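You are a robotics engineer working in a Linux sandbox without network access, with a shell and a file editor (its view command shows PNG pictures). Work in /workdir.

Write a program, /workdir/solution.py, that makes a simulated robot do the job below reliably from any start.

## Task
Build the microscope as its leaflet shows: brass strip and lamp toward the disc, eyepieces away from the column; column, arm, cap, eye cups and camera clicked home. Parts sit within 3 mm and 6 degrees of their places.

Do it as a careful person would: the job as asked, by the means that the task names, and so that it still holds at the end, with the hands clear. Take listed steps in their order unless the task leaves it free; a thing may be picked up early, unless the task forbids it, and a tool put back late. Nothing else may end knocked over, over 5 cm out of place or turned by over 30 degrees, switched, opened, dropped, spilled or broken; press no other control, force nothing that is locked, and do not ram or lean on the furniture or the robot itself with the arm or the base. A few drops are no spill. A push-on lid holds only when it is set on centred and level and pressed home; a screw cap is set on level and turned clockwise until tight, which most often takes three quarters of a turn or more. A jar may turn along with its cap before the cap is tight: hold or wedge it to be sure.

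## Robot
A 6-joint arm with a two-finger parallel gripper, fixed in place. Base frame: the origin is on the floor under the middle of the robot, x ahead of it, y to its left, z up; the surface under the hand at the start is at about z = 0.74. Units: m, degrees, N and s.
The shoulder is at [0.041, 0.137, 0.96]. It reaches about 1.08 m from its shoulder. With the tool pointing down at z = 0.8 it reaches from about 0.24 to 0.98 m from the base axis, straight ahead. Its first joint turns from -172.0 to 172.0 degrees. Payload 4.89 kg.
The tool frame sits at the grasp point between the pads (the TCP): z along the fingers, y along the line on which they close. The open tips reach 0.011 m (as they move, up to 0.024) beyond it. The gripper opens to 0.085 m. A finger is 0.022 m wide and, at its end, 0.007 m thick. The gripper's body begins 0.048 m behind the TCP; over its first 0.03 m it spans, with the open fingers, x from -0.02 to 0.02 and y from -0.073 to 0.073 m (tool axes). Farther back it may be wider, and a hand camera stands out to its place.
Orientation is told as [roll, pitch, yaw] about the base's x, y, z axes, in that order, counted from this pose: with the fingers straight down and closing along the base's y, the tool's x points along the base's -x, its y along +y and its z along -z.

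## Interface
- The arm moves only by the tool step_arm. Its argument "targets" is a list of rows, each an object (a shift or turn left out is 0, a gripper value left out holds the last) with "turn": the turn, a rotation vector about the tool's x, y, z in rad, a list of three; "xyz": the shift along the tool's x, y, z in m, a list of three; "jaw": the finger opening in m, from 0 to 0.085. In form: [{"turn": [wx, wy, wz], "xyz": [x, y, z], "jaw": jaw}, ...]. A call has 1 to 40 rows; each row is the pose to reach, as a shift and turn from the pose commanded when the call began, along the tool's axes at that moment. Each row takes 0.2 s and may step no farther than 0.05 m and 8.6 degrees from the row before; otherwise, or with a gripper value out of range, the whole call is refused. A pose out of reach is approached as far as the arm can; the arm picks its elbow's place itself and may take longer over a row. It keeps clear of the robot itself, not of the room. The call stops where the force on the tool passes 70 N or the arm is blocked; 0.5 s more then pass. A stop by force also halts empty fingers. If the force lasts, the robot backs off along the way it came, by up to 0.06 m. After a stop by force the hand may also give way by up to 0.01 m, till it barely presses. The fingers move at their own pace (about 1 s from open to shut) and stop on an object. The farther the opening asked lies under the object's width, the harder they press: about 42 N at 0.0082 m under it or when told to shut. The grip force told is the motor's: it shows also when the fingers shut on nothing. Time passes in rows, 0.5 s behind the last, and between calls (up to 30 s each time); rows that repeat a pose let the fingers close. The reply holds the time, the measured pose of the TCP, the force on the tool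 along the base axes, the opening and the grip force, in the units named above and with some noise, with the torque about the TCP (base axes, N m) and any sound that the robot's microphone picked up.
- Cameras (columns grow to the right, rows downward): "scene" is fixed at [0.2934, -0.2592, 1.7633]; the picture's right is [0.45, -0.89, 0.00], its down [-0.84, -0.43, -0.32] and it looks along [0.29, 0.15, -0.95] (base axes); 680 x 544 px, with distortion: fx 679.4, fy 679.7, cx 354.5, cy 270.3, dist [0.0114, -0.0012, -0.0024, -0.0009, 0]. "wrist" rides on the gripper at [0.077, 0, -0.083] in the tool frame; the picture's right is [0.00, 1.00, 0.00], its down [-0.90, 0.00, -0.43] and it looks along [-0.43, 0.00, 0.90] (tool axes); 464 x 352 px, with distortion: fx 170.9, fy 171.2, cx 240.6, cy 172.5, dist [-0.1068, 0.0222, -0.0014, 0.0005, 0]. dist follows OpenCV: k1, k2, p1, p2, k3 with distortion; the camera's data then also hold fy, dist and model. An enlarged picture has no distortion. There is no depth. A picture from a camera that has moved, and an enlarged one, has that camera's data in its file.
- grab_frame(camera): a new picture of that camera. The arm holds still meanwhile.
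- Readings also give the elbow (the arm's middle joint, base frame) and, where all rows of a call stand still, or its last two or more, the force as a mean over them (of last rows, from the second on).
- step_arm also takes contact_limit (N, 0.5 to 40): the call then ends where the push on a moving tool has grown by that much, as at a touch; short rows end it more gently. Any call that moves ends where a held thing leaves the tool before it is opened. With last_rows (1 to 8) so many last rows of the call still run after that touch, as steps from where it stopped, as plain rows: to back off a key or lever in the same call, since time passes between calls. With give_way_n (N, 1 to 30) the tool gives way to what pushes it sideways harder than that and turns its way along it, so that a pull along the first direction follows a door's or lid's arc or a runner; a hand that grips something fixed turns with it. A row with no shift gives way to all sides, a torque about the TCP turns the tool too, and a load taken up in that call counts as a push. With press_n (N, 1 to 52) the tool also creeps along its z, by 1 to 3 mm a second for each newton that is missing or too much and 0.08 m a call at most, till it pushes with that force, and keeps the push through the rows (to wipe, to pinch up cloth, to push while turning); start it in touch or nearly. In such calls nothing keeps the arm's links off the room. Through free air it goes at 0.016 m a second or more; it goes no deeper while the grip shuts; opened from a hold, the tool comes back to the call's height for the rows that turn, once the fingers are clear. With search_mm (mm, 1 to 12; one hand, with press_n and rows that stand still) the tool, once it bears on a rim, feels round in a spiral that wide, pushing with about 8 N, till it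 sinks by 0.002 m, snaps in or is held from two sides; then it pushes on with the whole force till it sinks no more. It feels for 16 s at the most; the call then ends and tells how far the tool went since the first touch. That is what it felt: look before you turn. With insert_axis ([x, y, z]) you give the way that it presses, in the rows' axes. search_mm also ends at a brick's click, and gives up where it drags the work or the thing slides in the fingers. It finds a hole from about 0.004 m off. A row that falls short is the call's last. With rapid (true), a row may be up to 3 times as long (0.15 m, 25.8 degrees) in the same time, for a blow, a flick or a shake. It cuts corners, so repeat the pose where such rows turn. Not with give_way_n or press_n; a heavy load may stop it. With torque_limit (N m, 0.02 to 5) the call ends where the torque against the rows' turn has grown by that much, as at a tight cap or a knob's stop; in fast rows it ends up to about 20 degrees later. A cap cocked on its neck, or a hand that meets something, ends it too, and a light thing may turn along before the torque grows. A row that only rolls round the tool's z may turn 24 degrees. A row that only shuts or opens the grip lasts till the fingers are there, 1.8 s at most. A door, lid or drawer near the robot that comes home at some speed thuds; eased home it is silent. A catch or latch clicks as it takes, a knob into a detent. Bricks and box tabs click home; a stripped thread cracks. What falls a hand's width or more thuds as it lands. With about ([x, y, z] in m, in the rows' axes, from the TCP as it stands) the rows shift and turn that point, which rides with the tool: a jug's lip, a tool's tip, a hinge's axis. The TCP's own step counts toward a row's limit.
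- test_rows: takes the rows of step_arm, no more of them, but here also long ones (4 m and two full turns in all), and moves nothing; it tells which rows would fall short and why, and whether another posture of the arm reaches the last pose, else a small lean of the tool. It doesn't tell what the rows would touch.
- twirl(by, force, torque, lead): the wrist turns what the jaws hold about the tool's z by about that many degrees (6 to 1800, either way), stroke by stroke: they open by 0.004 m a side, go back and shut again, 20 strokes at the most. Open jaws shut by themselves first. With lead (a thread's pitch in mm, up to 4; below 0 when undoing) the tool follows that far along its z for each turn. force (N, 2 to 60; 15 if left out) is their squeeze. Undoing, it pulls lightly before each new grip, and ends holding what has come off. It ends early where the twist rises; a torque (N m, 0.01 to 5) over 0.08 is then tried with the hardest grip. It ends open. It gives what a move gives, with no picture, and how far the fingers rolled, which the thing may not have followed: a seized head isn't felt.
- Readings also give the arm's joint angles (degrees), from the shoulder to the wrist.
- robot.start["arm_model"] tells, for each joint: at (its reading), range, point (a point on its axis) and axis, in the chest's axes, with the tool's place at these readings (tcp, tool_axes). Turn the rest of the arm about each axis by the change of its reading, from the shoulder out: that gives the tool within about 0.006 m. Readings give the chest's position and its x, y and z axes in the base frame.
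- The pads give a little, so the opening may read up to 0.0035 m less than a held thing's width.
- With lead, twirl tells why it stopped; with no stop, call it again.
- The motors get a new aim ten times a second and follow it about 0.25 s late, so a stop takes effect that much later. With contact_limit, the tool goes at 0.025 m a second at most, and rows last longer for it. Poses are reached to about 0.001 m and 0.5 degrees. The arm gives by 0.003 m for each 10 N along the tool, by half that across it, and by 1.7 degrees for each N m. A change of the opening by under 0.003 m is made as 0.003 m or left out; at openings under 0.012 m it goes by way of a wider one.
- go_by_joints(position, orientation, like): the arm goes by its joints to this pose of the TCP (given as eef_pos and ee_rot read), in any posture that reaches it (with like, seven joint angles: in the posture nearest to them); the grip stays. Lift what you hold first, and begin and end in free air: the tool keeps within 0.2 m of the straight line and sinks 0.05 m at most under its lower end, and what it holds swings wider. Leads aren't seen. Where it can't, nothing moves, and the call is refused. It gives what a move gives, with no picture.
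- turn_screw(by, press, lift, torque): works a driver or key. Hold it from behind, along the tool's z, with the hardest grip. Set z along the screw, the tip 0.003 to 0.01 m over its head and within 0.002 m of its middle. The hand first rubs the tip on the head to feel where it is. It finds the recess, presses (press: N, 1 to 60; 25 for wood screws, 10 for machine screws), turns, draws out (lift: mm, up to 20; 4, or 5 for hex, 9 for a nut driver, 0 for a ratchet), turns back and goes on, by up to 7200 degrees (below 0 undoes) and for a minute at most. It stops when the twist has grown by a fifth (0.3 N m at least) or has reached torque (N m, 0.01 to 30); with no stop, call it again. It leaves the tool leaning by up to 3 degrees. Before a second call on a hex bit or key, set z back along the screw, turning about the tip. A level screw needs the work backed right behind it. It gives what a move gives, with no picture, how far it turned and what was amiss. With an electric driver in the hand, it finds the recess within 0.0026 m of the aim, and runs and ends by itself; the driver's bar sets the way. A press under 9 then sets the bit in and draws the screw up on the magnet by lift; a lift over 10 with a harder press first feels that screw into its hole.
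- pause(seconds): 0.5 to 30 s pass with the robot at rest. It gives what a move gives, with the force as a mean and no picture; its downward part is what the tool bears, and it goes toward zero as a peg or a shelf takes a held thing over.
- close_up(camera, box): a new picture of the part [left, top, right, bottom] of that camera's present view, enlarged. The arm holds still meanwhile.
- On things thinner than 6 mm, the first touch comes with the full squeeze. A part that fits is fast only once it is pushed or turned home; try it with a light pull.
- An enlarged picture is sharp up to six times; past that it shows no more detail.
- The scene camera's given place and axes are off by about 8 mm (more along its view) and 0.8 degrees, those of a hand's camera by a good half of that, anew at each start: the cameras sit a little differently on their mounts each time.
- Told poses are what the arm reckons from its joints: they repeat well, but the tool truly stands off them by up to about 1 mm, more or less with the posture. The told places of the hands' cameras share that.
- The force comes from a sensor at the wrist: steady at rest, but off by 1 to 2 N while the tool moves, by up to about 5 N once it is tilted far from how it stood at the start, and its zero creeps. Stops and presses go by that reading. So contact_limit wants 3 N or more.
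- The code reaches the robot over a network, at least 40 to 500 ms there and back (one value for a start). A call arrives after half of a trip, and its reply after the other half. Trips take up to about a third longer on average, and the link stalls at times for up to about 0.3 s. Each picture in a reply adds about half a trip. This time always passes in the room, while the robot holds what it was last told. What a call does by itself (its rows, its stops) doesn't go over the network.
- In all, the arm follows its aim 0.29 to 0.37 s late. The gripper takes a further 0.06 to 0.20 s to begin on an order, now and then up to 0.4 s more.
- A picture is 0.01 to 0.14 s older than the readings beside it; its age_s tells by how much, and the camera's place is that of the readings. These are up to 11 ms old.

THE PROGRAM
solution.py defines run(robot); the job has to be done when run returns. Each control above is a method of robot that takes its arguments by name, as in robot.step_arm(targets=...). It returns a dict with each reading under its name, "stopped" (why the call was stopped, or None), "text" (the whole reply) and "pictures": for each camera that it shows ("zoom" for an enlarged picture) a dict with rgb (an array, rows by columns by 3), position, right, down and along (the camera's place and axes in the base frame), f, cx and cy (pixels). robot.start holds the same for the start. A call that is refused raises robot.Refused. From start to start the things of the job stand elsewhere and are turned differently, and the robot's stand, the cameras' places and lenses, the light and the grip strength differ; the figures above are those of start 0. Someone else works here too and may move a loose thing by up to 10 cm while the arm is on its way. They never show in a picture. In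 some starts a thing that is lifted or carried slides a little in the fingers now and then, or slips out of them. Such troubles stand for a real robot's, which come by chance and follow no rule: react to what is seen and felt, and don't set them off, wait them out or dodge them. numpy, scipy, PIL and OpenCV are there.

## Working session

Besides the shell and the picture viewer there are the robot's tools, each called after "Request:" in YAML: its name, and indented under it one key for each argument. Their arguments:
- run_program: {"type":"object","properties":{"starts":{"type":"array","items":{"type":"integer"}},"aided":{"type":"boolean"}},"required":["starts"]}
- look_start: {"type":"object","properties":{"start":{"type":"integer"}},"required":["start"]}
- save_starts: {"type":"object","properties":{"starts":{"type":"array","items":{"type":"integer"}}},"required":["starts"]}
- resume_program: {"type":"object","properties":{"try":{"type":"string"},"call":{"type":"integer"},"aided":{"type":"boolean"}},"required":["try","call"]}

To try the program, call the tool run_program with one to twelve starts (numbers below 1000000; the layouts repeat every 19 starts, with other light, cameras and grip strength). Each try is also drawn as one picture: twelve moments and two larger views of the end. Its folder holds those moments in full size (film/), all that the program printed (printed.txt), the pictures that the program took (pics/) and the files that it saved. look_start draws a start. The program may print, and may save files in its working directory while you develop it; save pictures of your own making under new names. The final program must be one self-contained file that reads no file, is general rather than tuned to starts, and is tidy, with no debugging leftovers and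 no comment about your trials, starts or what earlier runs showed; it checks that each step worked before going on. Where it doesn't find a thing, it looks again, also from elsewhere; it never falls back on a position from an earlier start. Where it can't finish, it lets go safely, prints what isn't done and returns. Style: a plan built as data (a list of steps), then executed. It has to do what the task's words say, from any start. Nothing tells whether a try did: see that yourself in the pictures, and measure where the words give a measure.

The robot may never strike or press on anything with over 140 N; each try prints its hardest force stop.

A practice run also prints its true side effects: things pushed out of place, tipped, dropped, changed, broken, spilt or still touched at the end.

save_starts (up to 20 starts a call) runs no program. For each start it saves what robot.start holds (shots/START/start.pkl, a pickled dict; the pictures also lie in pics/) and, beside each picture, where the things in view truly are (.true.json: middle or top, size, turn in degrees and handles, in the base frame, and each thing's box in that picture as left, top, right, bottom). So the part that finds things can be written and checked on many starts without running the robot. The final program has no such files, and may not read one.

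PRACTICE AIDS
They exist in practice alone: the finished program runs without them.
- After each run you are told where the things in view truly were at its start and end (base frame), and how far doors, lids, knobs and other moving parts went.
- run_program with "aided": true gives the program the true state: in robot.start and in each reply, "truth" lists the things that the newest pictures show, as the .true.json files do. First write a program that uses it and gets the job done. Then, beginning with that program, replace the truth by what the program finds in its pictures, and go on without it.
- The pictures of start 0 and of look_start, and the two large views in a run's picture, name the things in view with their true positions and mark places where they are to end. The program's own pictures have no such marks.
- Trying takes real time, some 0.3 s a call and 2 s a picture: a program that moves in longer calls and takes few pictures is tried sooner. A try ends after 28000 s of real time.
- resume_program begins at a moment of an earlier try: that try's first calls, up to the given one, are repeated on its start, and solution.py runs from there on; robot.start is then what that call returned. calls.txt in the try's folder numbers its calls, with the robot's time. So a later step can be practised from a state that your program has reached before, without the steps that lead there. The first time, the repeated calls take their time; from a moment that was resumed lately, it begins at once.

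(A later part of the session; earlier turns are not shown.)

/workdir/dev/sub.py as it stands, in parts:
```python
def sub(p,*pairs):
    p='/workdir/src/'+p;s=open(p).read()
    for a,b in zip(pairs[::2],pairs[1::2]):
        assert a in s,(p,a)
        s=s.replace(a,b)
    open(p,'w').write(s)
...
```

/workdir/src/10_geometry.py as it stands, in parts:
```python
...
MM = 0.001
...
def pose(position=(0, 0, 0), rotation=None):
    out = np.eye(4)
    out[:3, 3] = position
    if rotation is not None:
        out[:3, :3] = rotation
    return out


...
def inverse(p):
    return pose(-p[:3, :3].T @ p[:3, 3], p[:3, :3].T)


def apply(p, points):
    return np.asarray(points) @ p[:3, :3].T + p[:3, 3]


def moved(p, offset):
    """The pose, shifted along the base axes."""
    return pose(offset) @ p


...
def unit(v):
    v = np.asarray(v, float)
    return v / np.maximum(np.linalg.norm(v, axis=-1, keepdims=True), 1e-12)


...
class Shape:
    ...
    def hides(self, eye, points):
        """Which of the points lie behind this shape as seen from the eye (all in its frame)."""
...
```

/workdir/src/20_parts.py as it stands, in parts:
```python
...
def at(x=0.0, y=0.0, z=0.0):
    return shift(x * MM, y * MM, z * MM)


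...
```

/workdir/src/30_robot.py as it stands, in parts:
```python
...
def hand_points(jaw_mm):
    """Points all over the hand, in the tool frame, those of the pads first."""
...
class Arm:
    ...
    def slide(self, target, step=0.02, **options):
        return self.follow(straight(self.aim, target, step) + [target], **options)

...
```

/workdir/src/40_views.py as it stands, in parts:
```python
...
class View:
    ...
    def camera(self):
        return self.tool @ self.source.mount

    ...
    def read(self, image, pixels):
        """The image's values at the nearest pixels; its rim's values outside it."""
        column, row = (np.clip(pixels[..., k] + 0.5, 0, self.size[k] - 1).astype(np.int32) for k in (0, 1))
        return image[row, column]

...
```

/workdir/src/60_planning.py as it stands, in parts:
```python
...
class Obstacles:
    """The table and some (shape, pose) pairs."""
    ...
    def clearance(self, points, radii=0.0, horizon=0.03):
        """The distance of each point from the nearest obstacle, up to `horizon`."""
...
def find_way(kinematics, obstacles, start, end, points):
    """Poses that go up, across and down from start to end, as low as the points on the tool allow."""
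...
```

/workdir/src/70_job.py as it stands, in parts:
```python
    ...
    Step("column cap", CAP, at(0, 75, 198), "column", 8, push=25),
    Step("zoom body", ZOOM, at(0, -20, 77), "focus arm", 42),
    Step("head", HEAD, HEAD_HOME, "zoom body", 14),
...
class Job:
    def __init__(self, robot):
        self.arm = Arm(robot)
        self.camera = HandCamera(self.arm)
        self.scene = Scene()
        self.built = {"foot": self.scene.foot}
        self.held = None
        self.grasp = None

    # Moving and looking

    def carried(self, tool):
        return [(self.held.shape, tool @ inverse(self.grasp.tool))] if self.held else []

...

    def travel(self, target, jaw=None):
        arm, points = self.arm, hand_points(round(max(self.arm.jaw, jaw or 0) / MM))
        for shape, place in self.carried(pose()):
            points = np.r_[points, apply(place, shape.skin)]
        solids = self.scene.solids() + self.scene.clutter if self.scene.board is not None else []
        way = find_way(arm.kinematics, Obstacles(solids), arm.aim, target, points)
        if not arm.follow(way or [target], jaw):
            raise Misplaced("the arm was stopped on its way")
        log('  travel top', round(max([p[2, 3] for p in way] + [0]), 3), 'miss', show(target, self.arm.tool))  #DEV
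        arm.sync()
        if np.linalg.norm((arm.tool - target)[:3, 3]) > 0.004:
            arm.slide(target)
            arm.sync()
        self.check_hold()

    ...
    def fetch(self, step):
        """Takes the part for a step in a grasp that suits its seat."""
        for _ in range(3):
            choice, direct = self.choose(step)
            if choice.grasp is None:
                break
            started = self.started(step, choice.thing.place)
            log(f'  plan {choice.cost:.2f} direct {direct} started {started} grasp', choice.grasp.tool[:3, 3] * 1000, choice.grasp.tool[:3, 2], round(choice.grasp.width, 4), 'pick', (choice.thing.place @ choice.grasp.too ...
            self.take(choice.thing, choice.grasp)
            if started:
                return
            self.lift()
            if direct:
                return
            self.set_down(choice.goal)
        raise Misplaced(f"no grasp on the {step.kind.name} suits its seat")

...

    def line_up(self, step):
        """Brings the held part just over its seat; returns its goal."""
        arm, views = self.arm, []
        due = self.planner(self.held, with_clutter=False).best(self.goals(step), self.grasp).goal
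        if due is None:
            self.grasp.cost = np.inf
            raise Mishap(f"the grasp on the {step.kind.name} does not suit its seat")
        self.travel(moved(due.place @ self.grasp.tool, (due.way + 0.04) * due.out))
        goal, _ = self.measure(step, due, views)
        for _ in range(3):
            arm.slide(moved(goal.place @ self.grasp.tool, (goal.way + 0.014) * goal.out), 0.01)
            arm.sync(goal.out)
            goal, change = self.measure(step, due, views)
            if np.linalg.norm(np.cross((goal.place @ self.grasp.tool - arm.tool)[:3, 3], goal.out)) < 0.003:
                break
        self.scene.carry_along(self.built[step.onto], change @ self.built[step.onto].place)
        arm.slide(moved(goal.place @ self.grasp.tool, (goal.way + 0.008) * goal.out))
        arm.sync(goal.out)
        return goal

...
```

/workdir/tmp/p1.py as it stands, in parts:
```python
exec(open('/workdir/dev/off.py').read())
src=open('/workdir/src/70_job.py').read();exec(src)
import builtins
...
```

```bash
cd /workdir && cat src/55_search.py src/58_scene.py
```

```text
# ---------------------------------------------------------------------------
# Searching pictures for a shape
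# ---------------------------------------------------------------------------

DIRECTIONS = 8


def ramp(values, low, high):
    return np.clip((values - low) / (high - low), 0, 1)


def greenish(rgb):
    return (rgb[..., 1] > 1.13 * rgb[..., 0] + 2) & (rgb[..., 1] > 0.98 * rgb[..., 2]) & (rgb[..., 1] < 1.35 * rgb[..., 2])


def colours(view):
    """(lightness, redness, blueness) of each pixel, as logarithms relative to the board's green."""
    rgb = cv2.GaussianBlur(view.rgb, (0, 0), 0.8)
    board = greenish(rgb) & (view.known > 0)
    if board.mean() > 0.03:
        view.source.green = np.median(rgb[board], axis=0)
    ratio = np.log((rgb + 4) / (view.source.green + 4))
    return ratio.mean(2), ratio[..., 0] - ratio[..., 1], ratio[..., 2] - ratio[..., 1]


def tone_maps(view):
    """How well each pixel suits each tone."""
    light, red, blue = colours(view)
    grey = ramp(red, 0.05, 0.15) * ramp(red, 0.55, 0.4)
    dark = ramp(light, 0.15, -0.05) * ramp(blue - red, 0.6, 0.4) * ramp(red, 0.6, 0.45)
    maps = {WHITE: grey * ramp(light, -0.6, -0.1) * (0.5 + 0.5 * ramp(blue - red, -0.36, -0.27)),
            DARK: dark * np.maximum(np.maximum(grey, ramp(light, -0.7, -1.1)), ramp(blue, 0.1, 0.2)),
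            BLUE: ramp(blue - red, 0.3, 0.7),
            METAL: 0.85 * ramp(red, 0.55, 0.4) * ramp(blue - red, 0.6, 0.4),
            GLASS: 0.5 + 0.5 * ramp(blue - red, -0.1, 0.1) * ramp(blue, 0.1, 0.2),
            BRASS: ramp(blue, -0.05, -0.2) * ramp(light, 0.4, 0.0),
            GREEN: ramp(red, 0.17, 0.08) * ramp(blue, 0.2, 0.1)}
    return [maps[tone] for tone in sorted(maps)]


def edge_maps(view, reach):
    """For each direction, how near each pixel is to a clear edge that runs that way."""
    dx, dy = (cv2.Sobel(view.smooth, cv2.CV_32F, *order) / 8 for order in ((1, 0), (0, 1)))
    across = np.arctan2(2 * (dx * dy).mean(2), (dx * dx - dy * dy).mean(2)) / 2
    square = (dx * dx + dy * dy).mean(2)
    clarity = square / (square + view.grain ** 2) * view.known
    disc = cv2.getStructuringElement(cv2.MORPH_ELLIPSE, (2 * int(reach * 0.7) + 1,) * 2)
    suits = (clarity * np.sin(across - k * np.pi / DIRECTIONS) ** 16 for k in range(DIRECTIONS))
    return [cv2.GaussianBlur(cv2.dilate(suit.astype(np.float32), disc), (0, 0), reach / 2) for suit in suits]


def silhouette(view, things):
    mask = np.zeros(view.known.shape, np.uint8)
    for shape, place in things:
        points = apply(place, shape.points)
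        front = (apply(inverse(view.camera), points)[:, 2] > 0.01)[shape.quads].all(1)
        front &= shape.facing(apply(inverse(place), view.eye)) > 0
        for quad in np.round(view.pixels(points)[shape.quads[front]]).astype(np.int32):
            cv2.fillConvexPoly(mask, quad, 1)
    return mask > 0


@functools.lru_cache(None)
def aspect(shape, direction):
    """Edge points with their directions, and surface points with their tones, as seen from a direction."""
    eye = shape.middle + 0.4 * unit(direction)
    _, points, directions = shape.outline(eye, 56)
    faces, patches = shape.patches(eye, 28)
    return points, directions, patches, shape.tones[faces]


class Evidence:
    """A view's edge and tone maps, stacked into one picture, with the known things blanked."""

    def __init__(self, view, reach):
        self.view = view
        self.maps = np.array(edge_maps(view, reach) + tone_maps(view), np.float32)
        self.blank(view.hand)

    def blank(self, things):
        self.maps[:, silhouette(self.view, things) | (self.view.known == 0)] = 0.35

    def scores(self, shape, rotation, middles):
        """How well the shape, turned so, suits each of some neighbouring places; NaN out of the picture."""
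        view, camera, centre = self.view, self.view.camera, middles.mean(0)
        pixels = view.pixels(middles)
        inside = ((pixels > 10) & (pixels < view.size - 10)).all(1)
        out = np.full(len(middles), np.nan)
        if not inside.any():
            return out
        direction = tuple(np.round(4 * unit(view.eye - centre) @ rotation))
        points, directions, patches, tones = aspect(shape, direction)
        offsets = (np.r_[points, patches] - shape.middle) @ rotation.T
        along = offsets[:len(points)] + centre
        along = view.pixels(along + 1e-4 * directions @ rotation.T) - view.pixels(along)
        layers = np.r_[np.round(np.arctan2(along[:, 1], along[:, 0]) * DIRECTIONS / np.pi) % DIRECTIONS, DIRECTIONS + tones]
        local, offsets = apply(inverse(camera), middles[inside]).astype(np.float32), (offsets @ camera[:3, :3]).astype(np.float32)
        scale = np.float32(view.f) / (local[:, 2:] + offsets[:, 2])
        columns = (local[:, :1] + offsets[:, 0]) * scale + np.float32(view.centre[0])
        rows = np.clip((local[:, 1:2] + offsets[:, 1]) * scale + np.float32(view.centre[1]), 0, int(view.size[1]) - 1)
        values = cv2.remap(self.maps.reshape(-1, view.size[0]), columns, rows + (layers * view.size[1]).astype(np.float32),
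                           cv2.INTER_NEAREST, borderMode=cv2.BORDER_REPLICATE)
        out[inside] = values[:, :len(points)].mean(1) * values[:, len(points):].mean(1)
        return out


def search(shape, evidence, spots, turns, keep):
    """The likeliest poses of a shape that rests, in one of the turns, on one of the spots."""
    keys = np.floor(spots[:, :2] / 0.12) @ (1000, 1)
    cells = [np.flatnonzero(keys == key) for key in np.unique(keys)]
    table = np.zeros((len(turns), len(spots)))
    heights = [-((shape.points - shape.middle) @ turned[2, :3]).min() for turned in turns]
    for row, turned, height in zip(table, turns, heights):
        for cell in cells:
            scores = np.array([e.scores(shape, turned[:3, :3], spots[cell] + height * Z) for e in evidence])
            row[cell] = np.nansum(scores, 0) / (np.isfinite(scores).sum(0) + 0.3)
    found = []
    for _ in range(keep):
        k, spot = np.unravel_index(table.argmax(), table.shape)
        if table[k, spot] <= 0:
            break
        found.append(pose(spots[spot] + heights[k] * Z) @ turns[k] @ pose(-shape.middle))
        near = np.linalg.norm(spots - spots[spot], axis=1) < 0.6 * shape.radius
        alike = np.array([np.trace(turned[:3, :3].T @ turns[k][:3, :3]) > 2.4 for turned in turns])
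        table[np.ix_(alike, near)] = 0
        table[:, near] *= 0.85
    return found


def likeness(shape, place, evidence, others):
    """How well edges and tones bear out a pose, from 0 to 1."""
    tones = []
    for e in evidence:
        faces, points = shape.patches(apply(inverse(place), e.view.eye), 60)
        seen = ~e.view.hidden(apply(place, points), others)
        column, row = np.round(e.view.pixels(apply(place, points[seen]))).astype(int).T
        tones += list(e.maps[DIRECTIONS + shape.tones[faces[seen]], row, column])
    return support(shape, place, [e.view for e in evidence], others) * sum(tones) / (len(tones) + 3)


# ---------------------------------------------------------------------------
# What stands on the table
# ---------------------------------------------------------------------------

LOOSE_KINDS = (HEAD, ARM, COLUMN, ZOOM, CAMERA, DISC, SLEEVE, EYEPIECE, EYEPIECE, CUP, CUP, CAP, LAMP, ADAPTER)
CLUTTER_HEIGHT = 80


@dataclass(eq=False)
class Thing:
    """A part: its pose when last seen (None: unknown); once built in, its due pose on the foot and what bears it."""
    kind: Kind
    place: np.ndarray = None
    home: np.ndarray = None
    base: "Thing" = None
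    doubtful: bool = False

    def stands_on(self, other):
        return self is other or (self.base is not None and self.base.stands_on(other))

    @property
    def shape(self):
        return self.kind.shape

    @property
    def middle(self):
        return apply(self.place, self.shape.middle)


def grid(half_x, half_y, step):
    return np.mgrid[-half_x:half_x:step, -half_y:half_y:step, 0:1].transpose(1, 2, 3, 0)[:, :, 0]


def find_board(views):
    """The board's rough pose from its colour, with its y away from the robot; None if it isn't seen."""
    step, best = 0.006, (0.35, None)
    window = (round(0.3 / step), round(0.76 / step))
    for yaw in range(-180, 0, 2):
        points = apply(shift(0.6, 0, BOARD_TOP) @ turn(Z, yaw), grid(0.8, 0.6, step))
        votes = np.zeros((2, *points.shape[:2]), np.float32)
        for view in views:
            pixels = view.pixels(points)
            seen = view.read(view.known, pixels)
            votes += seen * greenish(view.read(view.rgb, pixels)), seen
        share = cv2.blur(votes[0] / np.maximum(votes[1], 1), window, borderType=cv2.BORDER_CONSTANT)
        if share.max() > best[0]:
            best = share.max(), pose(points.reshape(-1, 3)[share.argmax()] - (BOARD_TOP - TABLE) * Z) @ turn(Z, yaw)
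    return best[1]


def turns_of(kind, rests):
    """The turns in which to search for a kind."""
    step = np.clip(np.degrees(0.005 / kind.shape.radius), 7.5, 15)
    turns = []
    for rest in rests:
        sides = kind.sides if abs(rest[2, 2]) > 0.99 else 1
        angles = np.linspace(0, 360 / sides, round(360 / sides / step), endpoint=False) if sides else [0]
        turns += [turn(Z, angle) @ rest for angle in angles]
    return turns


class Scene:
    """The poses of the parts and of everything that the hand has to keep clear of."""

    def __init__(self):
        self.board = None
        self.foot = Thing(FOOT, home=pose())
        self.things = [self.foot, *(Thing(kind) for kind in LOOSE_KINDS)]
        self.leaflet = []
        self.clutter = []

    def solids(self, *but):
        """The (shape, pose) of the things that may hide others."""
        parts = [(t.shape, t.place) for t in self.things if t.place is not None and t not in but]
        return [(BOARD, self.board), *self.leaflet, *parts]

    def floor(self, points):
        """The height of what lies under the points."""
        on_board = (np.abs(apply(inverse(self.board), points)[..., :2]) < (0.38, 0.15)).all(-1)
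        height = np.where(on_board, BOARD_TOP, TABLE)
        if self.foot.place is not None:
            on_foot = (np.abs(apply(inverse(self.foot.place), points)[..., :2]) < (0.085, 0.11)).all(-1)
            height = np.where(on_foot, BOARD_TOP + 0.0163, height)
        return height

    def spots(self, step, half_x=0.52, half_y=0.27):
        points = apply(self.board, grid(half_x, half_y, step).reshape(-1, 3))
        for _, place in self.leaflet:
            local = apply(inverse(place), points)
            points = points[(np.abs(local[:, 0]) > 0.212) | (local[:, 1] < 0.012)]
        return np.c_[points[:, :2], self.floor(points)]

    def free_spots(self, thing, count=2):
        """The places on the board that lie farthest from all other things."""
        spots = self.spots(0.01, 0.37 - thing.shape.radius, 0.14 - thing.shape.radius)
        points = np.c_[spots[:, :2], np.full(len(spots), BOARD_TOP + 0.012)]
        solids = [(HOLDERS, self.board), *self.solids(thing)[1:], *self.clutter]
        room = np.min([shape.clearance(apply(inverse(place), points)) for shape, place in solids], axis=0)
        merit, found = np.minimum(room, 0.11) - 0.05 * np.linalg.norm(spots[:, :2] - (0.55, 0), axis=1), []
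        for _ in range(count):
            found.append(spots[merit.argmax()])
            merit[np.linalg.norm(spots - found[-1], axis=1) < 0.08] = -np.inf
        return found

    def carry_along(self, thing, place):
        """Gives a built-in thing a new pose, and moves all that it bears along with it."""
        change = place @ inverse(thing.place)
        for other in self.things:
            if other.stands_on(thing):
                other.place = change @ other.place

    def settled(self, kind, place, views, others):
        """The pose refitted as standing flat on the floor, where the views allow that."""
        place = max((place @ twin for twin in kind.twins(1)[::kind.sides or 1]), key=lambda p: p[2, 2])
        middle, tilt = apply(place, kind.shape.middle), angle_between(place[:3, 2], Z)
        if tilt < 10:
            flat = pose((*middle[:2], self.floor(middle) + kind.shape.middle[2])) @ turn(Z, heading(place))
            flat = fit(kind.shape, flat @ pose(-kind.shape.middle), spread(2, 0.3, 0.05, 3), views, others, (1, 0.5, 0))
            if support(kind.shape, flat, views, others) > support(kind.shape, place, views, others) - 0.035:
                return flat
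        if kind.sides == 0:
            level = unit(np.cross(Z, place[:3, 2]))
            place = pose(place[:3, 3], np.c_[level, np.cross(place[:3, 2], level), place[:3, 2]])
        return place

    def candidates(self, thing, guesses, evidence):
        """(quality, pose) for each guess after fitting, the best first."""
        views, others, rated = [e.view for e in evidence], self.solids(thing), []
        for guess in guesses:
            place = fit(thing.shape, guess, spread(4, 4, 8, 8), views, others, (3, 2, 1.2, 0.6, 0), count=140)
            core = apply(place, thing.shape.middle + 0.5 * (thing.shape.surface(20) - thing.shape.middle))
            clash = any((t.shape.clearance(apply(inverse(t.place), core)) < 0).mean() > 0.5 for t in self.things
                        if t is not thing and t.place is not None and t.home is None)
            rated.append((0 if clash else likeness(thing.shape, place, evidence, others), place))
        return sorted(rated, key=lambda pair: -pair[0])

    def find(self, things, views, hints):
        """Searches the views for the things: where they are expected, then standing, then tipped over."""
        evidence = [Evidence(view, 3) for view in views]
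        for e in evidence:
            e.blank([(t.shape, t.place) for t in self.things if t.place is not None])
        guesses = {thing: list(hints.get(thing, ())) for thing in things}
        for stage, least in (("expected", 0.55), ("standing", 0.55), ("tipped", 0.55), ("again", 0.48), ("again", 0.4)):
            for thing in (t for t in things if t.place is None):
                rests = {"standing": [pose()], "tipped": thing.kind.rests}.get(stage)
                if rests:
                    spots = self.spots(0.006 if thing.shape.radius > 0.05 else 0.004)
                    guesses[thing] += search(thing.shape, evidence, spots, turns_of(thing.kind, rests), 5)
                rated = self.candidates(thing, guesses[thing], evidence)
                guesses[thing] = [place for _, place in rated[:4]]
                if rated: log('   find', thing.kind.name, stage, np.array([q for q, _ in rated[:3]]))  #DEV
                if rated and rated[0][0] > least:
                    thing.doubtful = rated[0][0] < 0.52
                    thing.place = self.settled(thing.kind, rated[0][1], views, self.solids(thing))
                    for e in evidence:
                        e.blank([(thing.shape, thing.place)])

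    def find_foot(self, views, calibrate):
        """The foot's pose, found with or without a first calibration of the camera; None if it isn't seen."""
        evidence = [Evidence(view, 8) for view in views]
        spots = self.spots(0.008, 0.42, 0.2)
        spots[:, 2] = BOARD_TOP
        camera, mount, rated = views[0].source, views[0].source.mount, []
        for guess in search(FOOT.shape, evidence, spots, [turn(Z, a) for a in range(0, 360, 6)], 4):
            for flip in (0, 180):
                place = fit(FOOT.shape, guess @ turn(Z, flip), spread(10, 0.5, 0.1, 5), views,
                            blurs=(10, 6, 4, 2, 1, 0), calibrate=calibrate)
                rated.append((support(FOOT.shape, place, views), place, camera.mount))
                camera.mount = mount
        quality, place, mount = max(rated, key=lambda r: r[0])
        log('   foot', np.sort([r[0] for r in rated])[::-1])  #DEV
        if quality > (0.55 if calibrate else 0.4):
            camera.mount = mount
            return place
        return None

    def fit_board(self, views):
        others = [(FOOT.shape, self.foot.place)]
        places = [fit(BOARD, self.board @ turn(Z, flip), spread(15, 0.2, 0.02, 3), views, others,
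                      (15, 8, 4, 2, 1, 0), count=600) for flip in (0, 180)]
        self.board = max(places, key=lambda place: support(BOARD, place, views, others))

    def find_leaflet(self, view, views):
        """Finds the leaflet in a view of the whole of it; tells whether it is there."""
        spots = apply(self.board @ shift(y=0.33), grid(0.35, 0.14, 0.007).reshape(-1, 3))
        turns = [turn(Z, heading(self.board) + angle) for angle in range(-40, 41, 2)]
        others, rated = self.solids(), []
        for guess in search(LEAFLET, [Evidence(view, 4)], spots, turns, 5):
            place = fit(LEAFLET, guess, spread(8, 0.5, 0.3, 3), [view, *views], others, (6, 4, 2, 1, 0), count=400)
            rated.append((support(LEAFLET, place, [view], others, 1.0), place))
        quality, place = max(rated, key=lambda pair: pair[0])
        log('   leaflet', np.array([q for q, _ in rated]), place[:3, 3] * 1000, round(heading(place), 1))  #DEV
        if quality > 0.45:
            self.leaflet = [(LEAFLET, place)]
        return quality > 0.45

    def find_clutter(self, views):
        """Boxes round whatever dark or coloured lies beside the board and is no part."""
        step = 0.004
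        points = apply(self.board @ shift(z=0.015), grid(0.64, 0.4, step))
        votes = np.zeros((2, *points.shape[:2]))
        for view in views:
            light, red, blue = colours(view)
            known = [*self.solids(), *view.hand]
            free = (view.known > 0) & (cv2.dilate(silhouette(view, known).astype(np.uint8), np.ones((9, 9))) == 0)
            odd = (red > 0.6) | (blue - red > 0.2) | ((light < -0.25) & (blue - red > -0.28))
            pixels = view.pixels(points)
            votes += view.read(odd & free, pixels), view.read(free, pixels)
        taken = (votes[0] > 0.7 * votes[1]) & (apply(inverse(self.board), points)[..., 1] > -0.17)
        taken = cv2.morphologyEx(taken.astype(np.uint8), cv2.MORPH_OPEN, np.ones((4, 4)))
        count, labels = cv2.connectedComponents(taken)
        self.clutter = []
        for label in range(1, count):
            if (labels == label).sum() * step ** 2 > 0.04 ** 2:
                centre, size, angle = cv2.minAreaRect((points[labels == label][:, :2] / MM).astype(np.float32))
                box = block(size[0] / 2, size[1] / 2, min(size) / 5, 0, CLUTTER_HEIGHT, DARK)
                self.clutter.append((Shape(box), pose((*np.multiply(centre, MM), TABLE)) @ turn(Z, angle)))
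```

```bash
cd /workdir && cat src/60_planning.py; cat dev/sub.py tmp/m2.py; cat build.sh
```

```text
# ---------------------------------------------------------------------------
# Planning grasps and ways
# ---------------------------------------------------------------------------

HOVER = 0.06
STEEPEST_TOOL = 66
LEANS = sorted({*range(-180, 180, 15), -38, 38, -52, 52}, key=abs)


class Obstacles:
    """The table and some (shape, pose) pairs."""

    def __init__(self, solids):
        self.solids = []
        for shape, place in solids:
            points = apply(place, shape.points)
            self.solids.append((shape, inverse(place), points.min(0), points.max(0)))

    def clearance(self, points, radii=0.0, horizon=0.03):
        """The distance of each point from the nearest obstacle, up to `horizon`."""
        radii = np.broadcast_to(radii, len(points))
        nearest = np.minimum(points[:, 2] - TABLE - radii, horizon)
        reach = (radii + horizon)[:, None]
        first, last = (points - reach).min(0), (points + reach).max(0)
        for shape, back, low, high in self.solids:
            if (last > low).all() and (first < high).all():
                near = np.flatnonzero(((points > low - reach) & (points < high + reach)).all(1))
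                nearest[near] = np.minimum(nearest[near], shape.clearance(apply(back, points[near])) - radii[near])
        return nearest


@dataclass
class Grasp:
    """The tool's pose in a part's frame, and the part's width there."""
    tool: np.ndarray
    width: float
    cost: float

    @property
    def opening(self):
        return min(self.width + 0.013, OPEN)

    @property
    def release(self):
        return min(self.width + 0.009, OPEN)


@dataclass
class Goal:
    """A pose for a part, which it reaches against the direction `out` over the distance `way`."""
    place: np.ndarray
    out: np.ndarray
    way: float
    cost: float = 0.0

    @property
    def mouth(self):
        return self.place[:3, 3] + self.way * self.out


@dataclass
class Choice:
    cost: float = np.inf
    thing: Thing = None
    grasp: Grasp = None
    goal: Goal = None


def backed(tool, distance):
    return tool @ shift(z=-distance)


class Planner:
    """Finds a grasp that suits both the place where a thing lies and one of its goals."""

    def __init__(self, kinematics, scene, thing, with_clutter=True):
        self.kinematics, self.scene, self.thing = kinematics, scene, thing
        self.obstacles = Obstacles(scene.solids(thing) + scene.clutter * with_clutter)
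        self.known_costs = {}

    def cramp(self, tools, jaw):
        """A cost for how near the robot comes to obstacles and to its limits in these poses."""
        points, worst = hand_points(round(jaw / MM)), 0.0
        for tool in tools:
            room, balls = self.kinematics.solve(tool)
            if room < 4:
                return np.inf
            gaps = self.obstacles.clearance(apply(tool, points)) / MM
            tips, hand = gaps[:PAD_POINTS].min(), gaps[PAD_POINTS:].min()
            arm = self.obstacles.clearance(balls[:, :3], balls[:, 3]).min() / MM
            if tips < 1.0 or hand < 2.0 or arm < 3.0:
                return np.inf
            worst = max(worst, 1.5 * ramp(tips, 4, 0) + 1.5 * ramp(hand, 12, 0) + ramp(arm, 25, 0) + ramp(room, 20, 0))
        return worst

    def grasps(self):
        """The grasps that point down far enough where the thing lies, with the tips clear of the floor."""
        place, found = self.thing.place, []
        for site, lean, flip in itertools.product(self.thing.kind.sites, LEANS, (0, 180)):
            width = site.width * MM
            tool = (at(*site.point) @ turn(Z, site.across) @ turn(Y, -site.slope) @ turn(X, lean) @ turn(Z, 90 + flip)
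                    @ TOOL_DOWN @ shift(z=site.bite * MM - tip_of(width)))
            world = place @ tool
            tilt, slope = angle_between(world[:3, 2], -Z), abs(90 - angle_between(world[:3, 1], Z))
            if tilt > STEEPEST_TOOL or slope > 32:
                continue
            tips = apply(world, hand_points(round(site.width))[:PAD_POINTS])
            lift = max(0.0, (self.scene.floor(tips) + 2 * MM - tips[:, 2]).max())
            if lift < 6 * MM:
                cost = site.cost + abs(lean) / 60 + (tilt / 50) ** 2 + slope / 10 + lift / (4 * MM)
                found.append(Grasp(inverse(place) @ moved(world, lift * Z), width, cost))
        return sorted(found, key=lambda grasp: grasp.cost)

    def fits_hand(self, grasp):
        """Whether only the pads touch the thing, on the way in and when shut."""
        for back, jaw in ((0, grasp.width + 3 * MM), (0.012, grasp.opening), (0.03, grasp.opening)):
            points = apply(backed(grasp.tool, back), hand_points(round(jaw / MM)))
            if self.thing.shape.clearance(points).min() < 0.3 * MM:
                return False
        return True

    def pick_cost(self, grasp):
        tool = self.thing.place @ grasp.tool
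        way_in = [backed(tool, back) for back in (0, 0.015, 0.035, HOVER)]
        cost = self.cramp(way_in + [moved(tool, up * Z) for up in (0.03, 0.08)], grasp.opening)
        return cost + abs(self.kinematics.roll(tool)) / 400 if cost < np.inf and self.fits_hand(grasp) else np.inf

    def goal_cost(self, grasp, goal):
        tool = goal.place @ grasp.tool
        tilt = angle_between(tool[:3, 2], -Z)
        if tilt > STEEPEST_TOOL:
            return np.inf
        key = (np.round(tool[:3] * 500).astype(int).tobytes(), grasp.width)
        if key not in self.known_costs:
            backs = np.r_[np.arange(0, goal.way, 0.02), goal.way, goal.way + 0.05]
            cost = self.cramp([moved(tool, back * goal.out) for back in backs], grasp.width)
            if cost < np.inf:
                cost = max(cost, self.cramp([backed(tool, back) for back in (0, 0.02, HOVER)], grasp.release))
            if cost < np.inf:
                cost += self.blindness(tool, goal) + (tilt / 50) ** 2 + abs(self.kinematics.roll(tool)) / 400
            self.known_costs[key] = cost
        return self.known_costs[key]

    def blindness(self, tool, goal):
        """A cost for how much of the goal's mouth is hidden from the camera while the thing hovers over it."""
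        hover = moved(tool, (goal.way + 0.015) * goal.out)
        eye, mouth = apply(hover, (0.077, 0, -0.083)), goal.mouth + 0.003 * goal.out
        points = mouth + 0.012 * np.r_[goal.place[:3, :2].T, -goal.place[:3, :2].T] + 0.01 * unit(eye - mouth)
        hidden = np.zeros(len(points), bool)
        for shape, place in self.scene.solids(self.thing):
            hidden |= shape.hides(apply(inverse(place), eye), apply(inverse(place), points))
        return 2 * hidden.mean()

    def best(self, goals, in_hand=None):
        """The cheapest choice of grasp and goal; with the grasp `in_hand`, of the goal alone."""
        choice = Choice()
        for grasp in [in_hand] if in_hand else self.grasps():
            if grasp.cost >= choice.cost or not goals:
                break
            cost = grasp.cost + (0 if in_hand else self.pick_cost(grasp))
            for goal in goals if cost < choice.cost else ():
                total = cost + goal.cost + self.goal_cost(grasp, goal)
                if total < choice.cost:
                    choice = Choice(total, self.thing, grasp, goal)
        return choice

    def resting_goals(self, rest):
        """Goals that lay the thing down in the given turn where the board is free."""
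        shape, goals = self.thing.shape, []
        height = -((shape.points - shape.middle) @ rest[2, :3]).min()
        for spot in self.scene.free_spots(self.thing):
            goals += [Goal(pose(spot + height * Z) @ turn(Z, angle) @ rest @ pose(-shape.middle), Z, 0.0)
                      for angle in range(0, 360, 30)]
        return goals

    def detour(self, goals):
        """A choice that lays the thing down in such a way that a second grasp can bring it to a goal."""
        thing, place, best = self.thing, self.thing.place, Choice()
        for rest in (pose(), pose(rotation=place[:3, :3]), *thing.kind.rests):
            stops = [stop for stop in self.resting_goals(rest)[:12] if self.best([stop]).grasp]
            for stop in stops:
                thing.place = stop.place
                stop.cost = self.best(goals).cost
            thing.place = place
            best = self.best([stop for stop in stops if stop.cost < np.inf])
            if best.grasp:
                break
        return best


def find_way(kinematics, obstacles, start, end, points):
    """Poses that go up, across and down from start to end, as low as the points on the tool allow."""
    lowest = max(start[2, 3], end[2, 3])
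    for height in (*np.arange(lowest, 1.22, 0.02), max(lowest, 1.22)):
        up, over = (moved(p, (height - p[2, 3]) * Z) for p in (start, end))
        across = kinematics.between(up, over, 0.015, 5)
        shares = np.linspace(0, 1, len(across) + 1)[1:]
        at_ends = [obstacles.clearance(apply(p, points)).min() for p in (start, end)]
        length = np.linalg.norm(up[:3, 3] - over[:3, 3]) + 0.1 * np.linalg.norm(vector_of(inverse(up) @ over))
        for share, tool in zip(shares, across):
            wanted = min(0.02, at_ends[0] + 0.3 * share * length, at_ends[1] + 0.3 * (1 - share) * length) - 1e-6
            balls = kinematics.solve(tool)[1]
            if (obstacles.clearance(apply(tool, points)).min() < wanted
                    or obstacles.clearance(balls[:, :3], balls[:, 3]).min() < 0):
                break
        else:
            break
    legs = [(start, up), (up, over), (over, end)]
    return [p for a, b in legs if np.abs(a - b).max() > 1e-4 for p in (*kinematics.between(a, b, 0.04, 7), b)]
def sub(p,*pairs):
    p='/workdir/src/'+p;s=open(p).read()
    for a,b in zip(pairs[::2],pairs[1::2]):
        assert a in s,(p,a)
        s=s.replace(a,b)
    open(p,'w').write(s)
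def cut(p,a,b,new):
    p='/workdir/src/'+p;s=open(p).read();i=s.index(a);j=len(s) if b is None else s.index(b,i)
    open(p,'w').write(s[:i]+new+s[j:])
import sys,glob,cv2,numpy as np
# usage: m2.py dir cols w h n1 n2 ...
d=sys.argv[1];cols,w,h=map(int,sys.argv[2:5]);fs=[]
for n in sys.argv[5:]:
    fs+=sorted(glob.glob(f'{d}/v{int(n):03d}_*.png')) if n.isdigit() else sorted(glob.glob(f'{d}/v*{n}*.png'))
M=np.zeros((h*((len(fs)+cols-1)//cols),w*cols,3),np.uint8)
for k,f in enumerate(fs):
    im=cv2.imread(f);s=min(w/im.shape[1],h/im.shape[0],1.0)
    if s<1: im=cv2.resize(im,None,fx=s,fy=s,interpolation=cv2.INTER_AREA)
    im=im[:h,:w].copy();cv2.putText(im,f.split('/')[-1][1:-4],(3,14),0,.5,(255,0,255),1)
    M[h*(k//cols):h*(k//cols)+im.shape[0],w*(k%cols):w*(k%cols)+im.shape[1]]=im
cv2.imwrite('/workdir/tmp/a.png',M)
#!/bin/bash
# dev build keeps the #DEV lines; "final" strips them
cd /workdir
if [ "$1" = final ]; then cat src/*.py | grep -v '#DEV$' > solution.py; else cat src/*.py > solution.py; fi
python3 -m py_compile solution.py && wc -l solution.py
```

```bash
cd /workdir && grep -n "STEP zoom" -A 60 runs/009_start0/log.txt | cut -c1-220 | head -70
```

```text
143:[ 288.7] STEP zoom body 44
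144-[ 288.7]   plan 0.02 direct True started False grasp [ 0.   -0.   67.62] [-0.  0. -1.] 0.0554 pick [ 0. -0. -1.] put [-0.  0. -1.] [-0.86  0.51  0.  ]
145-[ 292.9]   travel top 1.022 miss [-0.2 -0.19 -0.13][ 0.22 -0.06 -0.23]
146-[ 292.9]     refit near 0.88 [ 0.22 -0.04 -0.01][-0.07 -0.  0.25] far 0.88 [ 0.21 -0.05 0. ][-0.09 0.01 4.18]
147-[ 299.1]   shut width 54.9 of 55.4 force 42.1 [-0.2 -0.9  0.5] miss [-0.12 -0.08 -0.32][-0.01 0.36 0.02]
148-[ 301.1]     refit near 0.86 [-0.02 -0.07 -0.08][0.01 0.08 0.41] far 0.86 [-0.  -0.09 -0.1 ][0.03 0.08 0.28]
149-[ 304.8]   travel top 0.995 miss [1.  0.62 0.18][ 0.26 0.21 -0.21]
150-[ 304.8]     refit near 0.87 [ 0.06 0.05 -0.1 ][-0.07 0.04 0.39] far 0.85 [ 0.07 0.06 -0.11][-0.08 0.04 0.75]
151-[ 304.8]     refit near 0.76 [-0.71 -0.6 -0.58][-0.04 0.04 0.14] far 0.74 [-0.64 -0.51 -0.99][-0.1  0.08 0.11]
152-[ 306.8]     refit near 0.85 [-0.02 -0.01 0.01][ 0.03 0.  -0.04] far 0.85 [-0.  -0.03 0.01][ 0.08 0.02 -0.41]
153-[ 306.8]     refit near 0.75 [-0.75 -0.43 -0.6 ][0.08 0.04 0.18] far 0.75 [-0.78 -0.43 -0.83][0.1 0.07 0.21]
154-[ 308.6]   over: left 50.2 of 42 [-0.19 -0.04 50.22][-0.07 0.13 -0.24] F [-0.57 -0.58 -2.8 ] w 54.9
155-[ 313.6]   slide: left 5.5 of 42 [0.66 0.02 5.52][-0.07 0.13 0.26] F [-0.3  -0.75 -2.4 ] w 54.9
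156-[ 315.7]   bottom: left 0.8 of 42 [ 0.54 -0.05 0.82][-0.07 0.13 0.26] F [ 0.04 -0.63 -2.7 ] w 54.9
157-[ 315.7]     refit near 0.86 [-0.13 -0.08 0.08][ 0.11 -0.18 -0.08] far 0.85 [-0.14 -0.08 0.09][ 0.12 -0.2 -0.7 ]
158-[ 315.7]   checked: left 0.7 of 42 [ 0.54 -0.08 0.74][-0.28 0.08 0.34] F [ 0.04 -0.63 -2.7 ] w 54.9
159-[ 319.4]     refit near 0.84 [0.11 0.56 0.45][ 0.12 -0.08 -0.42] far 0.84 [0.14 0.58 0.47][ 0.2 -0.15 -1.2 ]
160-[ 319.4]   misfit [0.84 0.65 0.45 0.15 0.  ] in foot frame [-1.15 0.66 1.62][ 0.12 -0.08 -0.71]
161-[ 319.4] STEP head 47
162-[ 319.4]   plan 0.25 direct True started False grasp [ 0.   0.  49.5] [ 0.  0. -1.] 0.056 pick [ 0.  0. -1.] put [-0.  0. -1.] [0.01 1.   0.  ]
163-[ 323.2]   travel top 0.943 miss [-0.41 -0.13 -0.76][ 0.1 -0.39 -0.22]
164-[ 323.2]     refit near 0.75 [ 0.39 -0.11 -0.01][-0.06 0.02 -0.05] far 0.75 [ 0.39 -0.11 0.01][-0.1  0.04 -0.04]
165-[ 329.6]   shut width 55.6 of 56.0 force 42.0 [-1.1  0.1  0. ] miss [-0.02 0.07 0.75][-0.04 0.19 0.43]
166-[ 331.7]     refit near 0.72 [-0.09 -0.2 -0.02][ 0.19 -0.16 -0.11] far 0.72 [-0.09 -0.21 -0.02][ 0.19 -0.17 -0.12]
167-[ 335.0]   travel top 0.986 miss [-0.5  0.48 -0.03][0.06 0.09 0.25]
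168-[ 335.0]     refit near 0.67 [0.  0.04 0. ][-0.  0.04 -0.03] far 0.67 [-0.  0.04 0.01][-0.01 0.04 -0.03]
169-[ 335.0]     refit near 0.00 [0. 0. 0.][ 0. -0. -0.] far 0.00 [0. 0. 0.][ 0. -0. -0.]
170-[ 335.0] MISHAP the zoom body is not where it was
171-[ 340.2]   travel top 1.11 miss [ 0.47 -0.55 -0.07][ 0.1 0.1 -0. ]
172-[ 342.8]   travel top 1.11 miss [-0.56 -0.45 0.83][-0. -0.2 -0.1]
173-[ 345.9]   travel top 1.111 miss [-0.19 0.35 0.33][-0.1 0.  0. ]
174-[ 349.1]   travel top 1.111 miss [ 0.47 -0.25 0.03][ 0.1 0.1 -0. ]
175-[ 349.1]     refit near 0.73 [-0.04 -0.21 0.08][-0.  -0.  -0.05] far 0.73 [-0.04 -0.21 0.08][-0.  -0.  -0.05]
176-[ 349.1]    find camera expected [0.66]
177-[ 349.1]    find eyepiece expected [0.65]
178-[ 349.1]    find eyepiece expected [0.55]
179-[ 349.1]    find eye cup expected [0.7]
180-[ 349.1]    find eye cup expected [0.59]
181-[ 349.1]    find camera adapter expected [0.49]
182-[ 349.1]    find camera adapter standing [0.5  0.49 0.39]
183-[ 349.1]    find camera adapter tipped [0.49 0.49 0.46]
184-[ 349.1]    find camera adapter again [0.49 0.49 0.46]
185-[ 359.9]   travel top 1.11 miss [-0.19 0.53 -0.07][-0.2  0.1  0.16]
186-[ 362.9]   travel top 1.11 miss [ 0.77 -0.77 0.53][0. 0. 0.]
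187-[ 366.6]   travel top 1.111 miss [0.57 0.83 0.83][ 0.1 -0.2  0.12]
188-[ 370.0]   travel top 1.111 miss [ 1.43 0.33 -0.47][-0.1  0.1 -0.32]
189-[ 370.0]    find camera adapter expected [0.57]
190-[ 382.3]   travel top 1.11 miss [ 0.07 -0.33 -0.61][-0.  -0.01 0.03]
191-[ 382.3]     refit near 0.69 [-0.  0.01 0.05][-0.04 0.15 -0.01] far 0.69 [-0.01 0.01 0.05][-0.05 0.15 -0.01]
192-[ 382.3]     refit near 0.00 [0. 0. 0.][-0. -0. 0.] far 0.00 [0. 0. 0.][-0. -0. 0.]
193-[ 382.3] MISHAP the zoom body is not where it was
194-[ 387.5]   travel top 1.11 miss [-0.13 0.05 0.58][ 0.3 -0.3 0.1]
195-[ 390.8]   travel top 1.111 miss [-0.06 -0.45 1.08][-0.  0.2 0.1]
196-[ 393.8]   travel top 1.111 miss [-0.69 -0.05 0.98][-0.2 0.2 -0.2]
197-[ 396.9]   travel top 1.111 miss [ 0.37 0.05 -0.92][ 0.1 -0.2 -0.2]
198-[ 396.9]     refit near 0.75 [-0.12 -0.  0.11][-0. -0. -0.] far 0.74 [-0.12 -0.01 0.11][-0. -0. 0.]
199-[ 396.9]    find camera expected [0.67]
200-[ 396.9]    find eyepiece expected [0.64]
201-[ 396.9]    find eyepiece expected [0.57]
202-[ 396.9]    find eye cup expected [0.55]
203-[ 396.9]    find eye cup expected [0.67]
```

View /workdir/runs/009_start0/v068_seat_head.png

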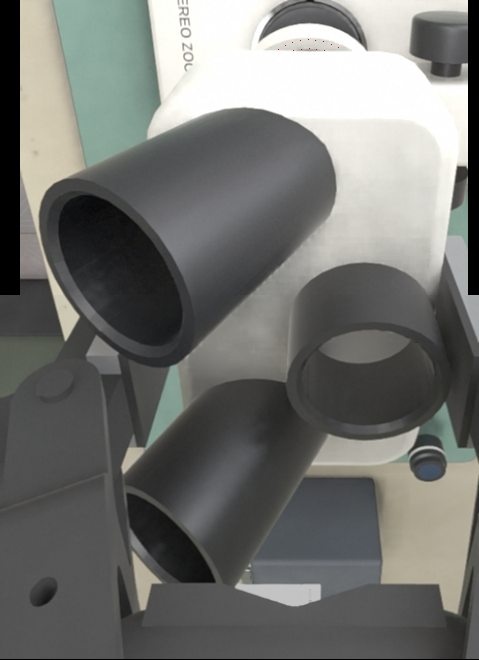

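View /workdir/start0/pics/000_scene.png

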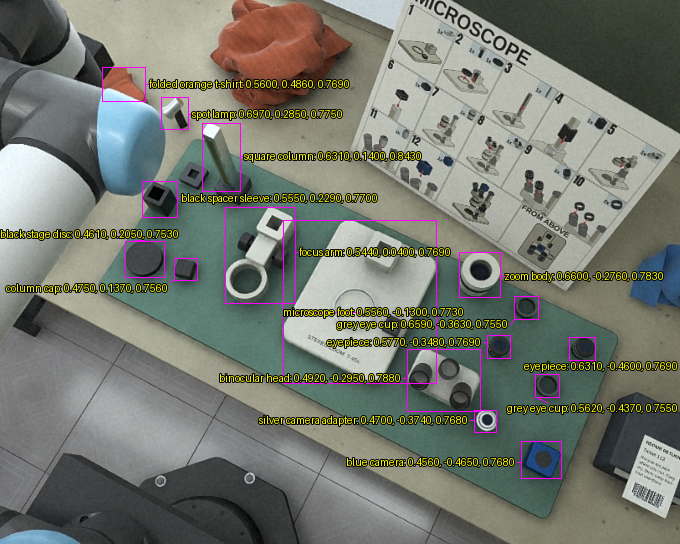

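```bash
cd /workdir && cat > tmp/e1.py <<'EOF'
exec(open('/workdir/dev/sub.py').read())
sub('70_job.py',
'''    def line_up(self, step):''',
'''    def vantage(self, goal):
        """A tool pose over the goal, set back as far as it takes to see its mouth past the held part."""
        over = moved(goal.place @ self.grasp.tool, (goal.way + 0.04) * goal.out)
        back = unit(np.cross(goal.out, np.cross(goal.out, over[:3, 0])))
        obstacles, tool = Obstacles(self.scene.solids()), over
        for distance in np.arange(0.01, 0.07, 0.01):
            to_part = self.grasp.tool @ inverse(tool)
            hidden = self.held.shape.hides(apply(to_part @ tool, self.camera.mount[:3, 3]), apply(to_part, [goal.mouth]))
            farther = moved(over, distance * back)
            if not hidden[0] or obstacles.clearance(apply(farther, self.moving_points())).min() < 0.008:
                break
            tool = farther
        return tool

    def line_up(self, step):''',
'''        self.travel(moved(due.place @ self.grasp.tool, (due.way + 0.04) * due.out))
''','''        self.travel(self.vantage(due))
''',
'''    def travel(self, target, jaw=None):
        arm, points = self.arm, hand_points(round(max(self.arm.jaw, jaw or 0) / MM))
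        for shape, place in self.carried(pose()):
            points = np.r_[points, apply(place, shape.skin)]
        solids = self.scene.solids() + self.scene.clutter if self.scene.board is not None else []
        way = find_way(arm.kinematics, Obstacles(solids), arm.aim, target, points)
''','''    def moving_points(self, jaw=None):
        """Points all over the hand and what it holds, in the tool frame."""
        held = [apply(place, shape.skin) for shape, place in self.carried(pose())]
        return np.concatenate([hand_points(round(max(self.arm.jaw, jaw or 0) / MM)), *held])

    def travel(self, target, jaw=None):
        arm = self.arm
        solids = self.scene.solids() + self.scene.clutter if self.scene.board is not None else []
        way = find_way(arm.kinematics, Obstacles(solids), arm.aim, target, self.moving_points(jaw))
''',
'''        self.grasp = None

''','''        self.grasp = None
        self.clicks_before = 0

''',
'''        for _ in range(3):
            arm.slide(moved(goal.place @ self.grasp.tool, (goal.way + 0.014) * goal.out), 0.01)
''','''        for _ in range(3):
            arm.slide(moved(goal.place @ self.grasp.tool, (goal.way + 0.014) * goal.out), 0.01)
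''',
'at(0, -20, 77)','at(0, -20, 77.5)')
EOF
python3 tmp/e1.py && ./build.sh; grep -n "zoom body\|binocular" runs/009_start0/printed.txt | head; ls runs/009_start0/pics | wc -l; du -sh runs
```

```text
1900 solution.py
1:head: the zoom body is not where it was
2:head: the zoom body is not where it was
3:head: the zoom body is not where it was
4:head: the zoom body is not where it was
5:head: the zoom body is not where it was
6:head: the zoom body is not where it was
7:head: the zoom body is not where it was
8:head: the zoom body is not where it was
634
1.2G	runs
```

Request:
run_program:
  starts: [0,2]

```text
start 0: the program ran to its end; ended at 748 s after 430 calls; force stops 0; side effects: none; picture: runs/010_start0/film.png
truly, at the start (base frame, m): microscope foot middle [0.556, -0.13, 0.773], turned -90.0 degrees; black stage disc middle [0.461, 0.205, 0.753], turned -90.0 degrees; spot lamp middle [0.697, 0.285, 0.775], turned -33.0 degrees; black spacer sleeve middle [0.555, 0.229, 0.77], turned 3.0 degrees; zoom body middle [0.66, -0.276, 0.783], turned -42.0 degrees; binocular head middle [0.492, -0.295, 0.788], turned -90.0 degrees; eyepiece middle [0.577, -0.348, 0.769], turned 47.0 degrees; eyepiece middle [0.631, -0.46, 0.769], turned -90.0 degrees; silver camera adapter middle [0.47, -0.374, 0.768], turned -99.0 degrees; square column middle [0.631, 0.14, 0.843], turned -90.0 degrees; focus arm middle [0.544, 0.04, 0.769], turned -90.0 degrees; column cap middle [0.475, 0.137, 0.756], turned -78.0 degrees; grey eye cup middle [0.659, -0.363, 0.755], turned 109.0 degrees; grey eye cup middle [0.562, -0.437, 0.755], turned 63.0 degrees; blue camera middle [0.456, -0.465, 0.768], turned -90.0 degrees; folded orange t-shirt middle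 [0.56, 0.486, 0.769], turned -89.0 degrees
truly, at the end (base frame, m): microscope foot middle [0.556, -0.13, 0.773], turned -90.0 degrees; black stage disc middle [0.536, -0.13, 0.769], turned -105.0 degrees; spot lamp middle [0.536, -0.191, 0.799], turned -89.0 degrees; black spacer sleeve middle [0.631, -0.13, 0.82], turned -90.0 degrees; zoom body middle [0.536, -0.129, 0.861], turned -30.0 degrees; binocular head middle [0.531, -0.128, 0.921], turned -91.0 degrees; eyepiece middle [0.511, -0.097, 0.955], turned 62.0 degrees; eyepiece middle [0.509, -0.159, 0.955], turned -91.0 degrees; silver camera adapter middle [0.47, -0.374, 0.768], turned -99.0 degrees; square column middle [0.631, -0.13, 0.859], turned -90.0 degrees; focus arm middle [0.579, -0.129, 0.864], turned -91.0 degrees; column cap middle [0.631, -0.13, 0.954], turned -91.0 degrees; grey eye cup middle [0.659, -0.363, 0.755], turned 109.0 degrees; grey eye cup middle [0.562, -0.437, 0.755], turned 63.0 degrees; blue camera middle [0.456, -0.465, 0.768], turned -90.0 degrees; address label middle [0.499, -0.6, 0.815], turned -90.0 degrees
right eyepiece: the eyepiece is not in its place
right eyepiece: the eyepiece cannot be reached
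right eyepiece: the eyepiece cannot be reached
right eyepiece: the eyepiece cannot be reached
right eyepiece: the eyepiece cannot be reached
right eyepiece: the eyepiece cannot be reached
right eyepiece: the eyepiece cannot be reached
right eyepiece: the eyepiece cannot be reached
Stopped: the right eyepiece could not be built in
Not done: right eyepiece, left eye cup, right eye cup, camera adapter, camera

start 2: the program ran to its end; ended at 532 s after 253 calls; force stops 0; side effects: none; picture: runs/010_start2/film.png
truly, at the start (base frame, m): microscope foot middle [0.556, 0.02, 0.773], turned -90.0 degrees; black stage disc middle [0.461, 0.355, 0.753], turned -90.0 degrees; spot lamp middle [0.7, 0.399, 0.775], turned -23.0 degrees; black spacer sleeve middle [0.547, 0.435, 0.762], turned -11.0 degrees; zoom body middle [0.68, -0.187, 0.783], turned 64.0 degrees; binocular head middle [0.438, -0.144, 0.788], turned -10.0 degrees; eyepiece middle [0.602, -0.197, 0.769], turned 136.0 degrees; eyepiece middle [0.614, -0.327, 0.769], turned -68.0 degrees; silver camera adapter middle [0.456, -0.24, 0.768], turned -90.0 degrees; square column middle [0.631, 0.29, 0.843], turned -90.0 degrees; focus arm middle [0.473, 0.197, 0.769], turned 99.0 degrees; column cap middle [0.441, 0.281, 0.756], turned 139.0 degrees; grey eye cup middle [0.576, -0.271, 0.755], turned 109.0 degrees; grey eye cup middle [0.551, -0.32, 0.755], turned 90.0 degrees; blue camera middle [0.456, -0.315, 0.768], turned -90.0 degrees; green work board middle [0.536, 0.02, 0.757], turned -90.0 degrees
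truly, at the end (base frame, m): microscope foot middle [0.556, 0.02, 0.773], turned -90.0 degrees; black stage disc middle [0.536, 0.02, 0.769], turned -150.0 degrees; spot lamp middle [0.536, -0.041, 0.799], turned -90.0 degrees; black spacer sleeve middle [0.631, 0.02, 0.82], turned -90.0 degrees; zoom body middle [0.536, 0.019, 0.861], turned 76.0 degrees; binocular head middle [0.532, 0.02, 0.921], turned -89.0 degrees; eyepiece middle [0.602, -0.197, 0.769], turned 136.0 degrees; eyepiece middle [0.51, 0.05, 0.955], turned -42.0 degrees; silver camera adapter middle [0.456, -0.24, 0.768], turned -90.0 degrees; square column middle [0.631, 0.02, 0.859], turned -90.0 degrees; focus arm middle [0.578, 0.02, 0.864], turned -89.0 degrees; column cap middle [0.631, 0.02, 0.954], turned 90.0 degrees; grey eye cup middle [0.576, -0.271, 0.755], turned 109.0 degrees; grey eye cup middle [0.551, -0.32, 0.755], turned 90.0 degrees; blue camera middle [0.456, -0.315, 0.768], turned -90.0 degrees; green work board middle [0.536, 0.02, 0.757], turned -90.0 degrees
sleeve: the sleeve is no longer where it was
left eyepiece: the eyepiece does not sit right
Stopped: row 10 steps farther than a row can; nothing moved
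Not done: left eyepiece, right eyepiece, left eye cup, right eye cup, camera adapter, camera
```

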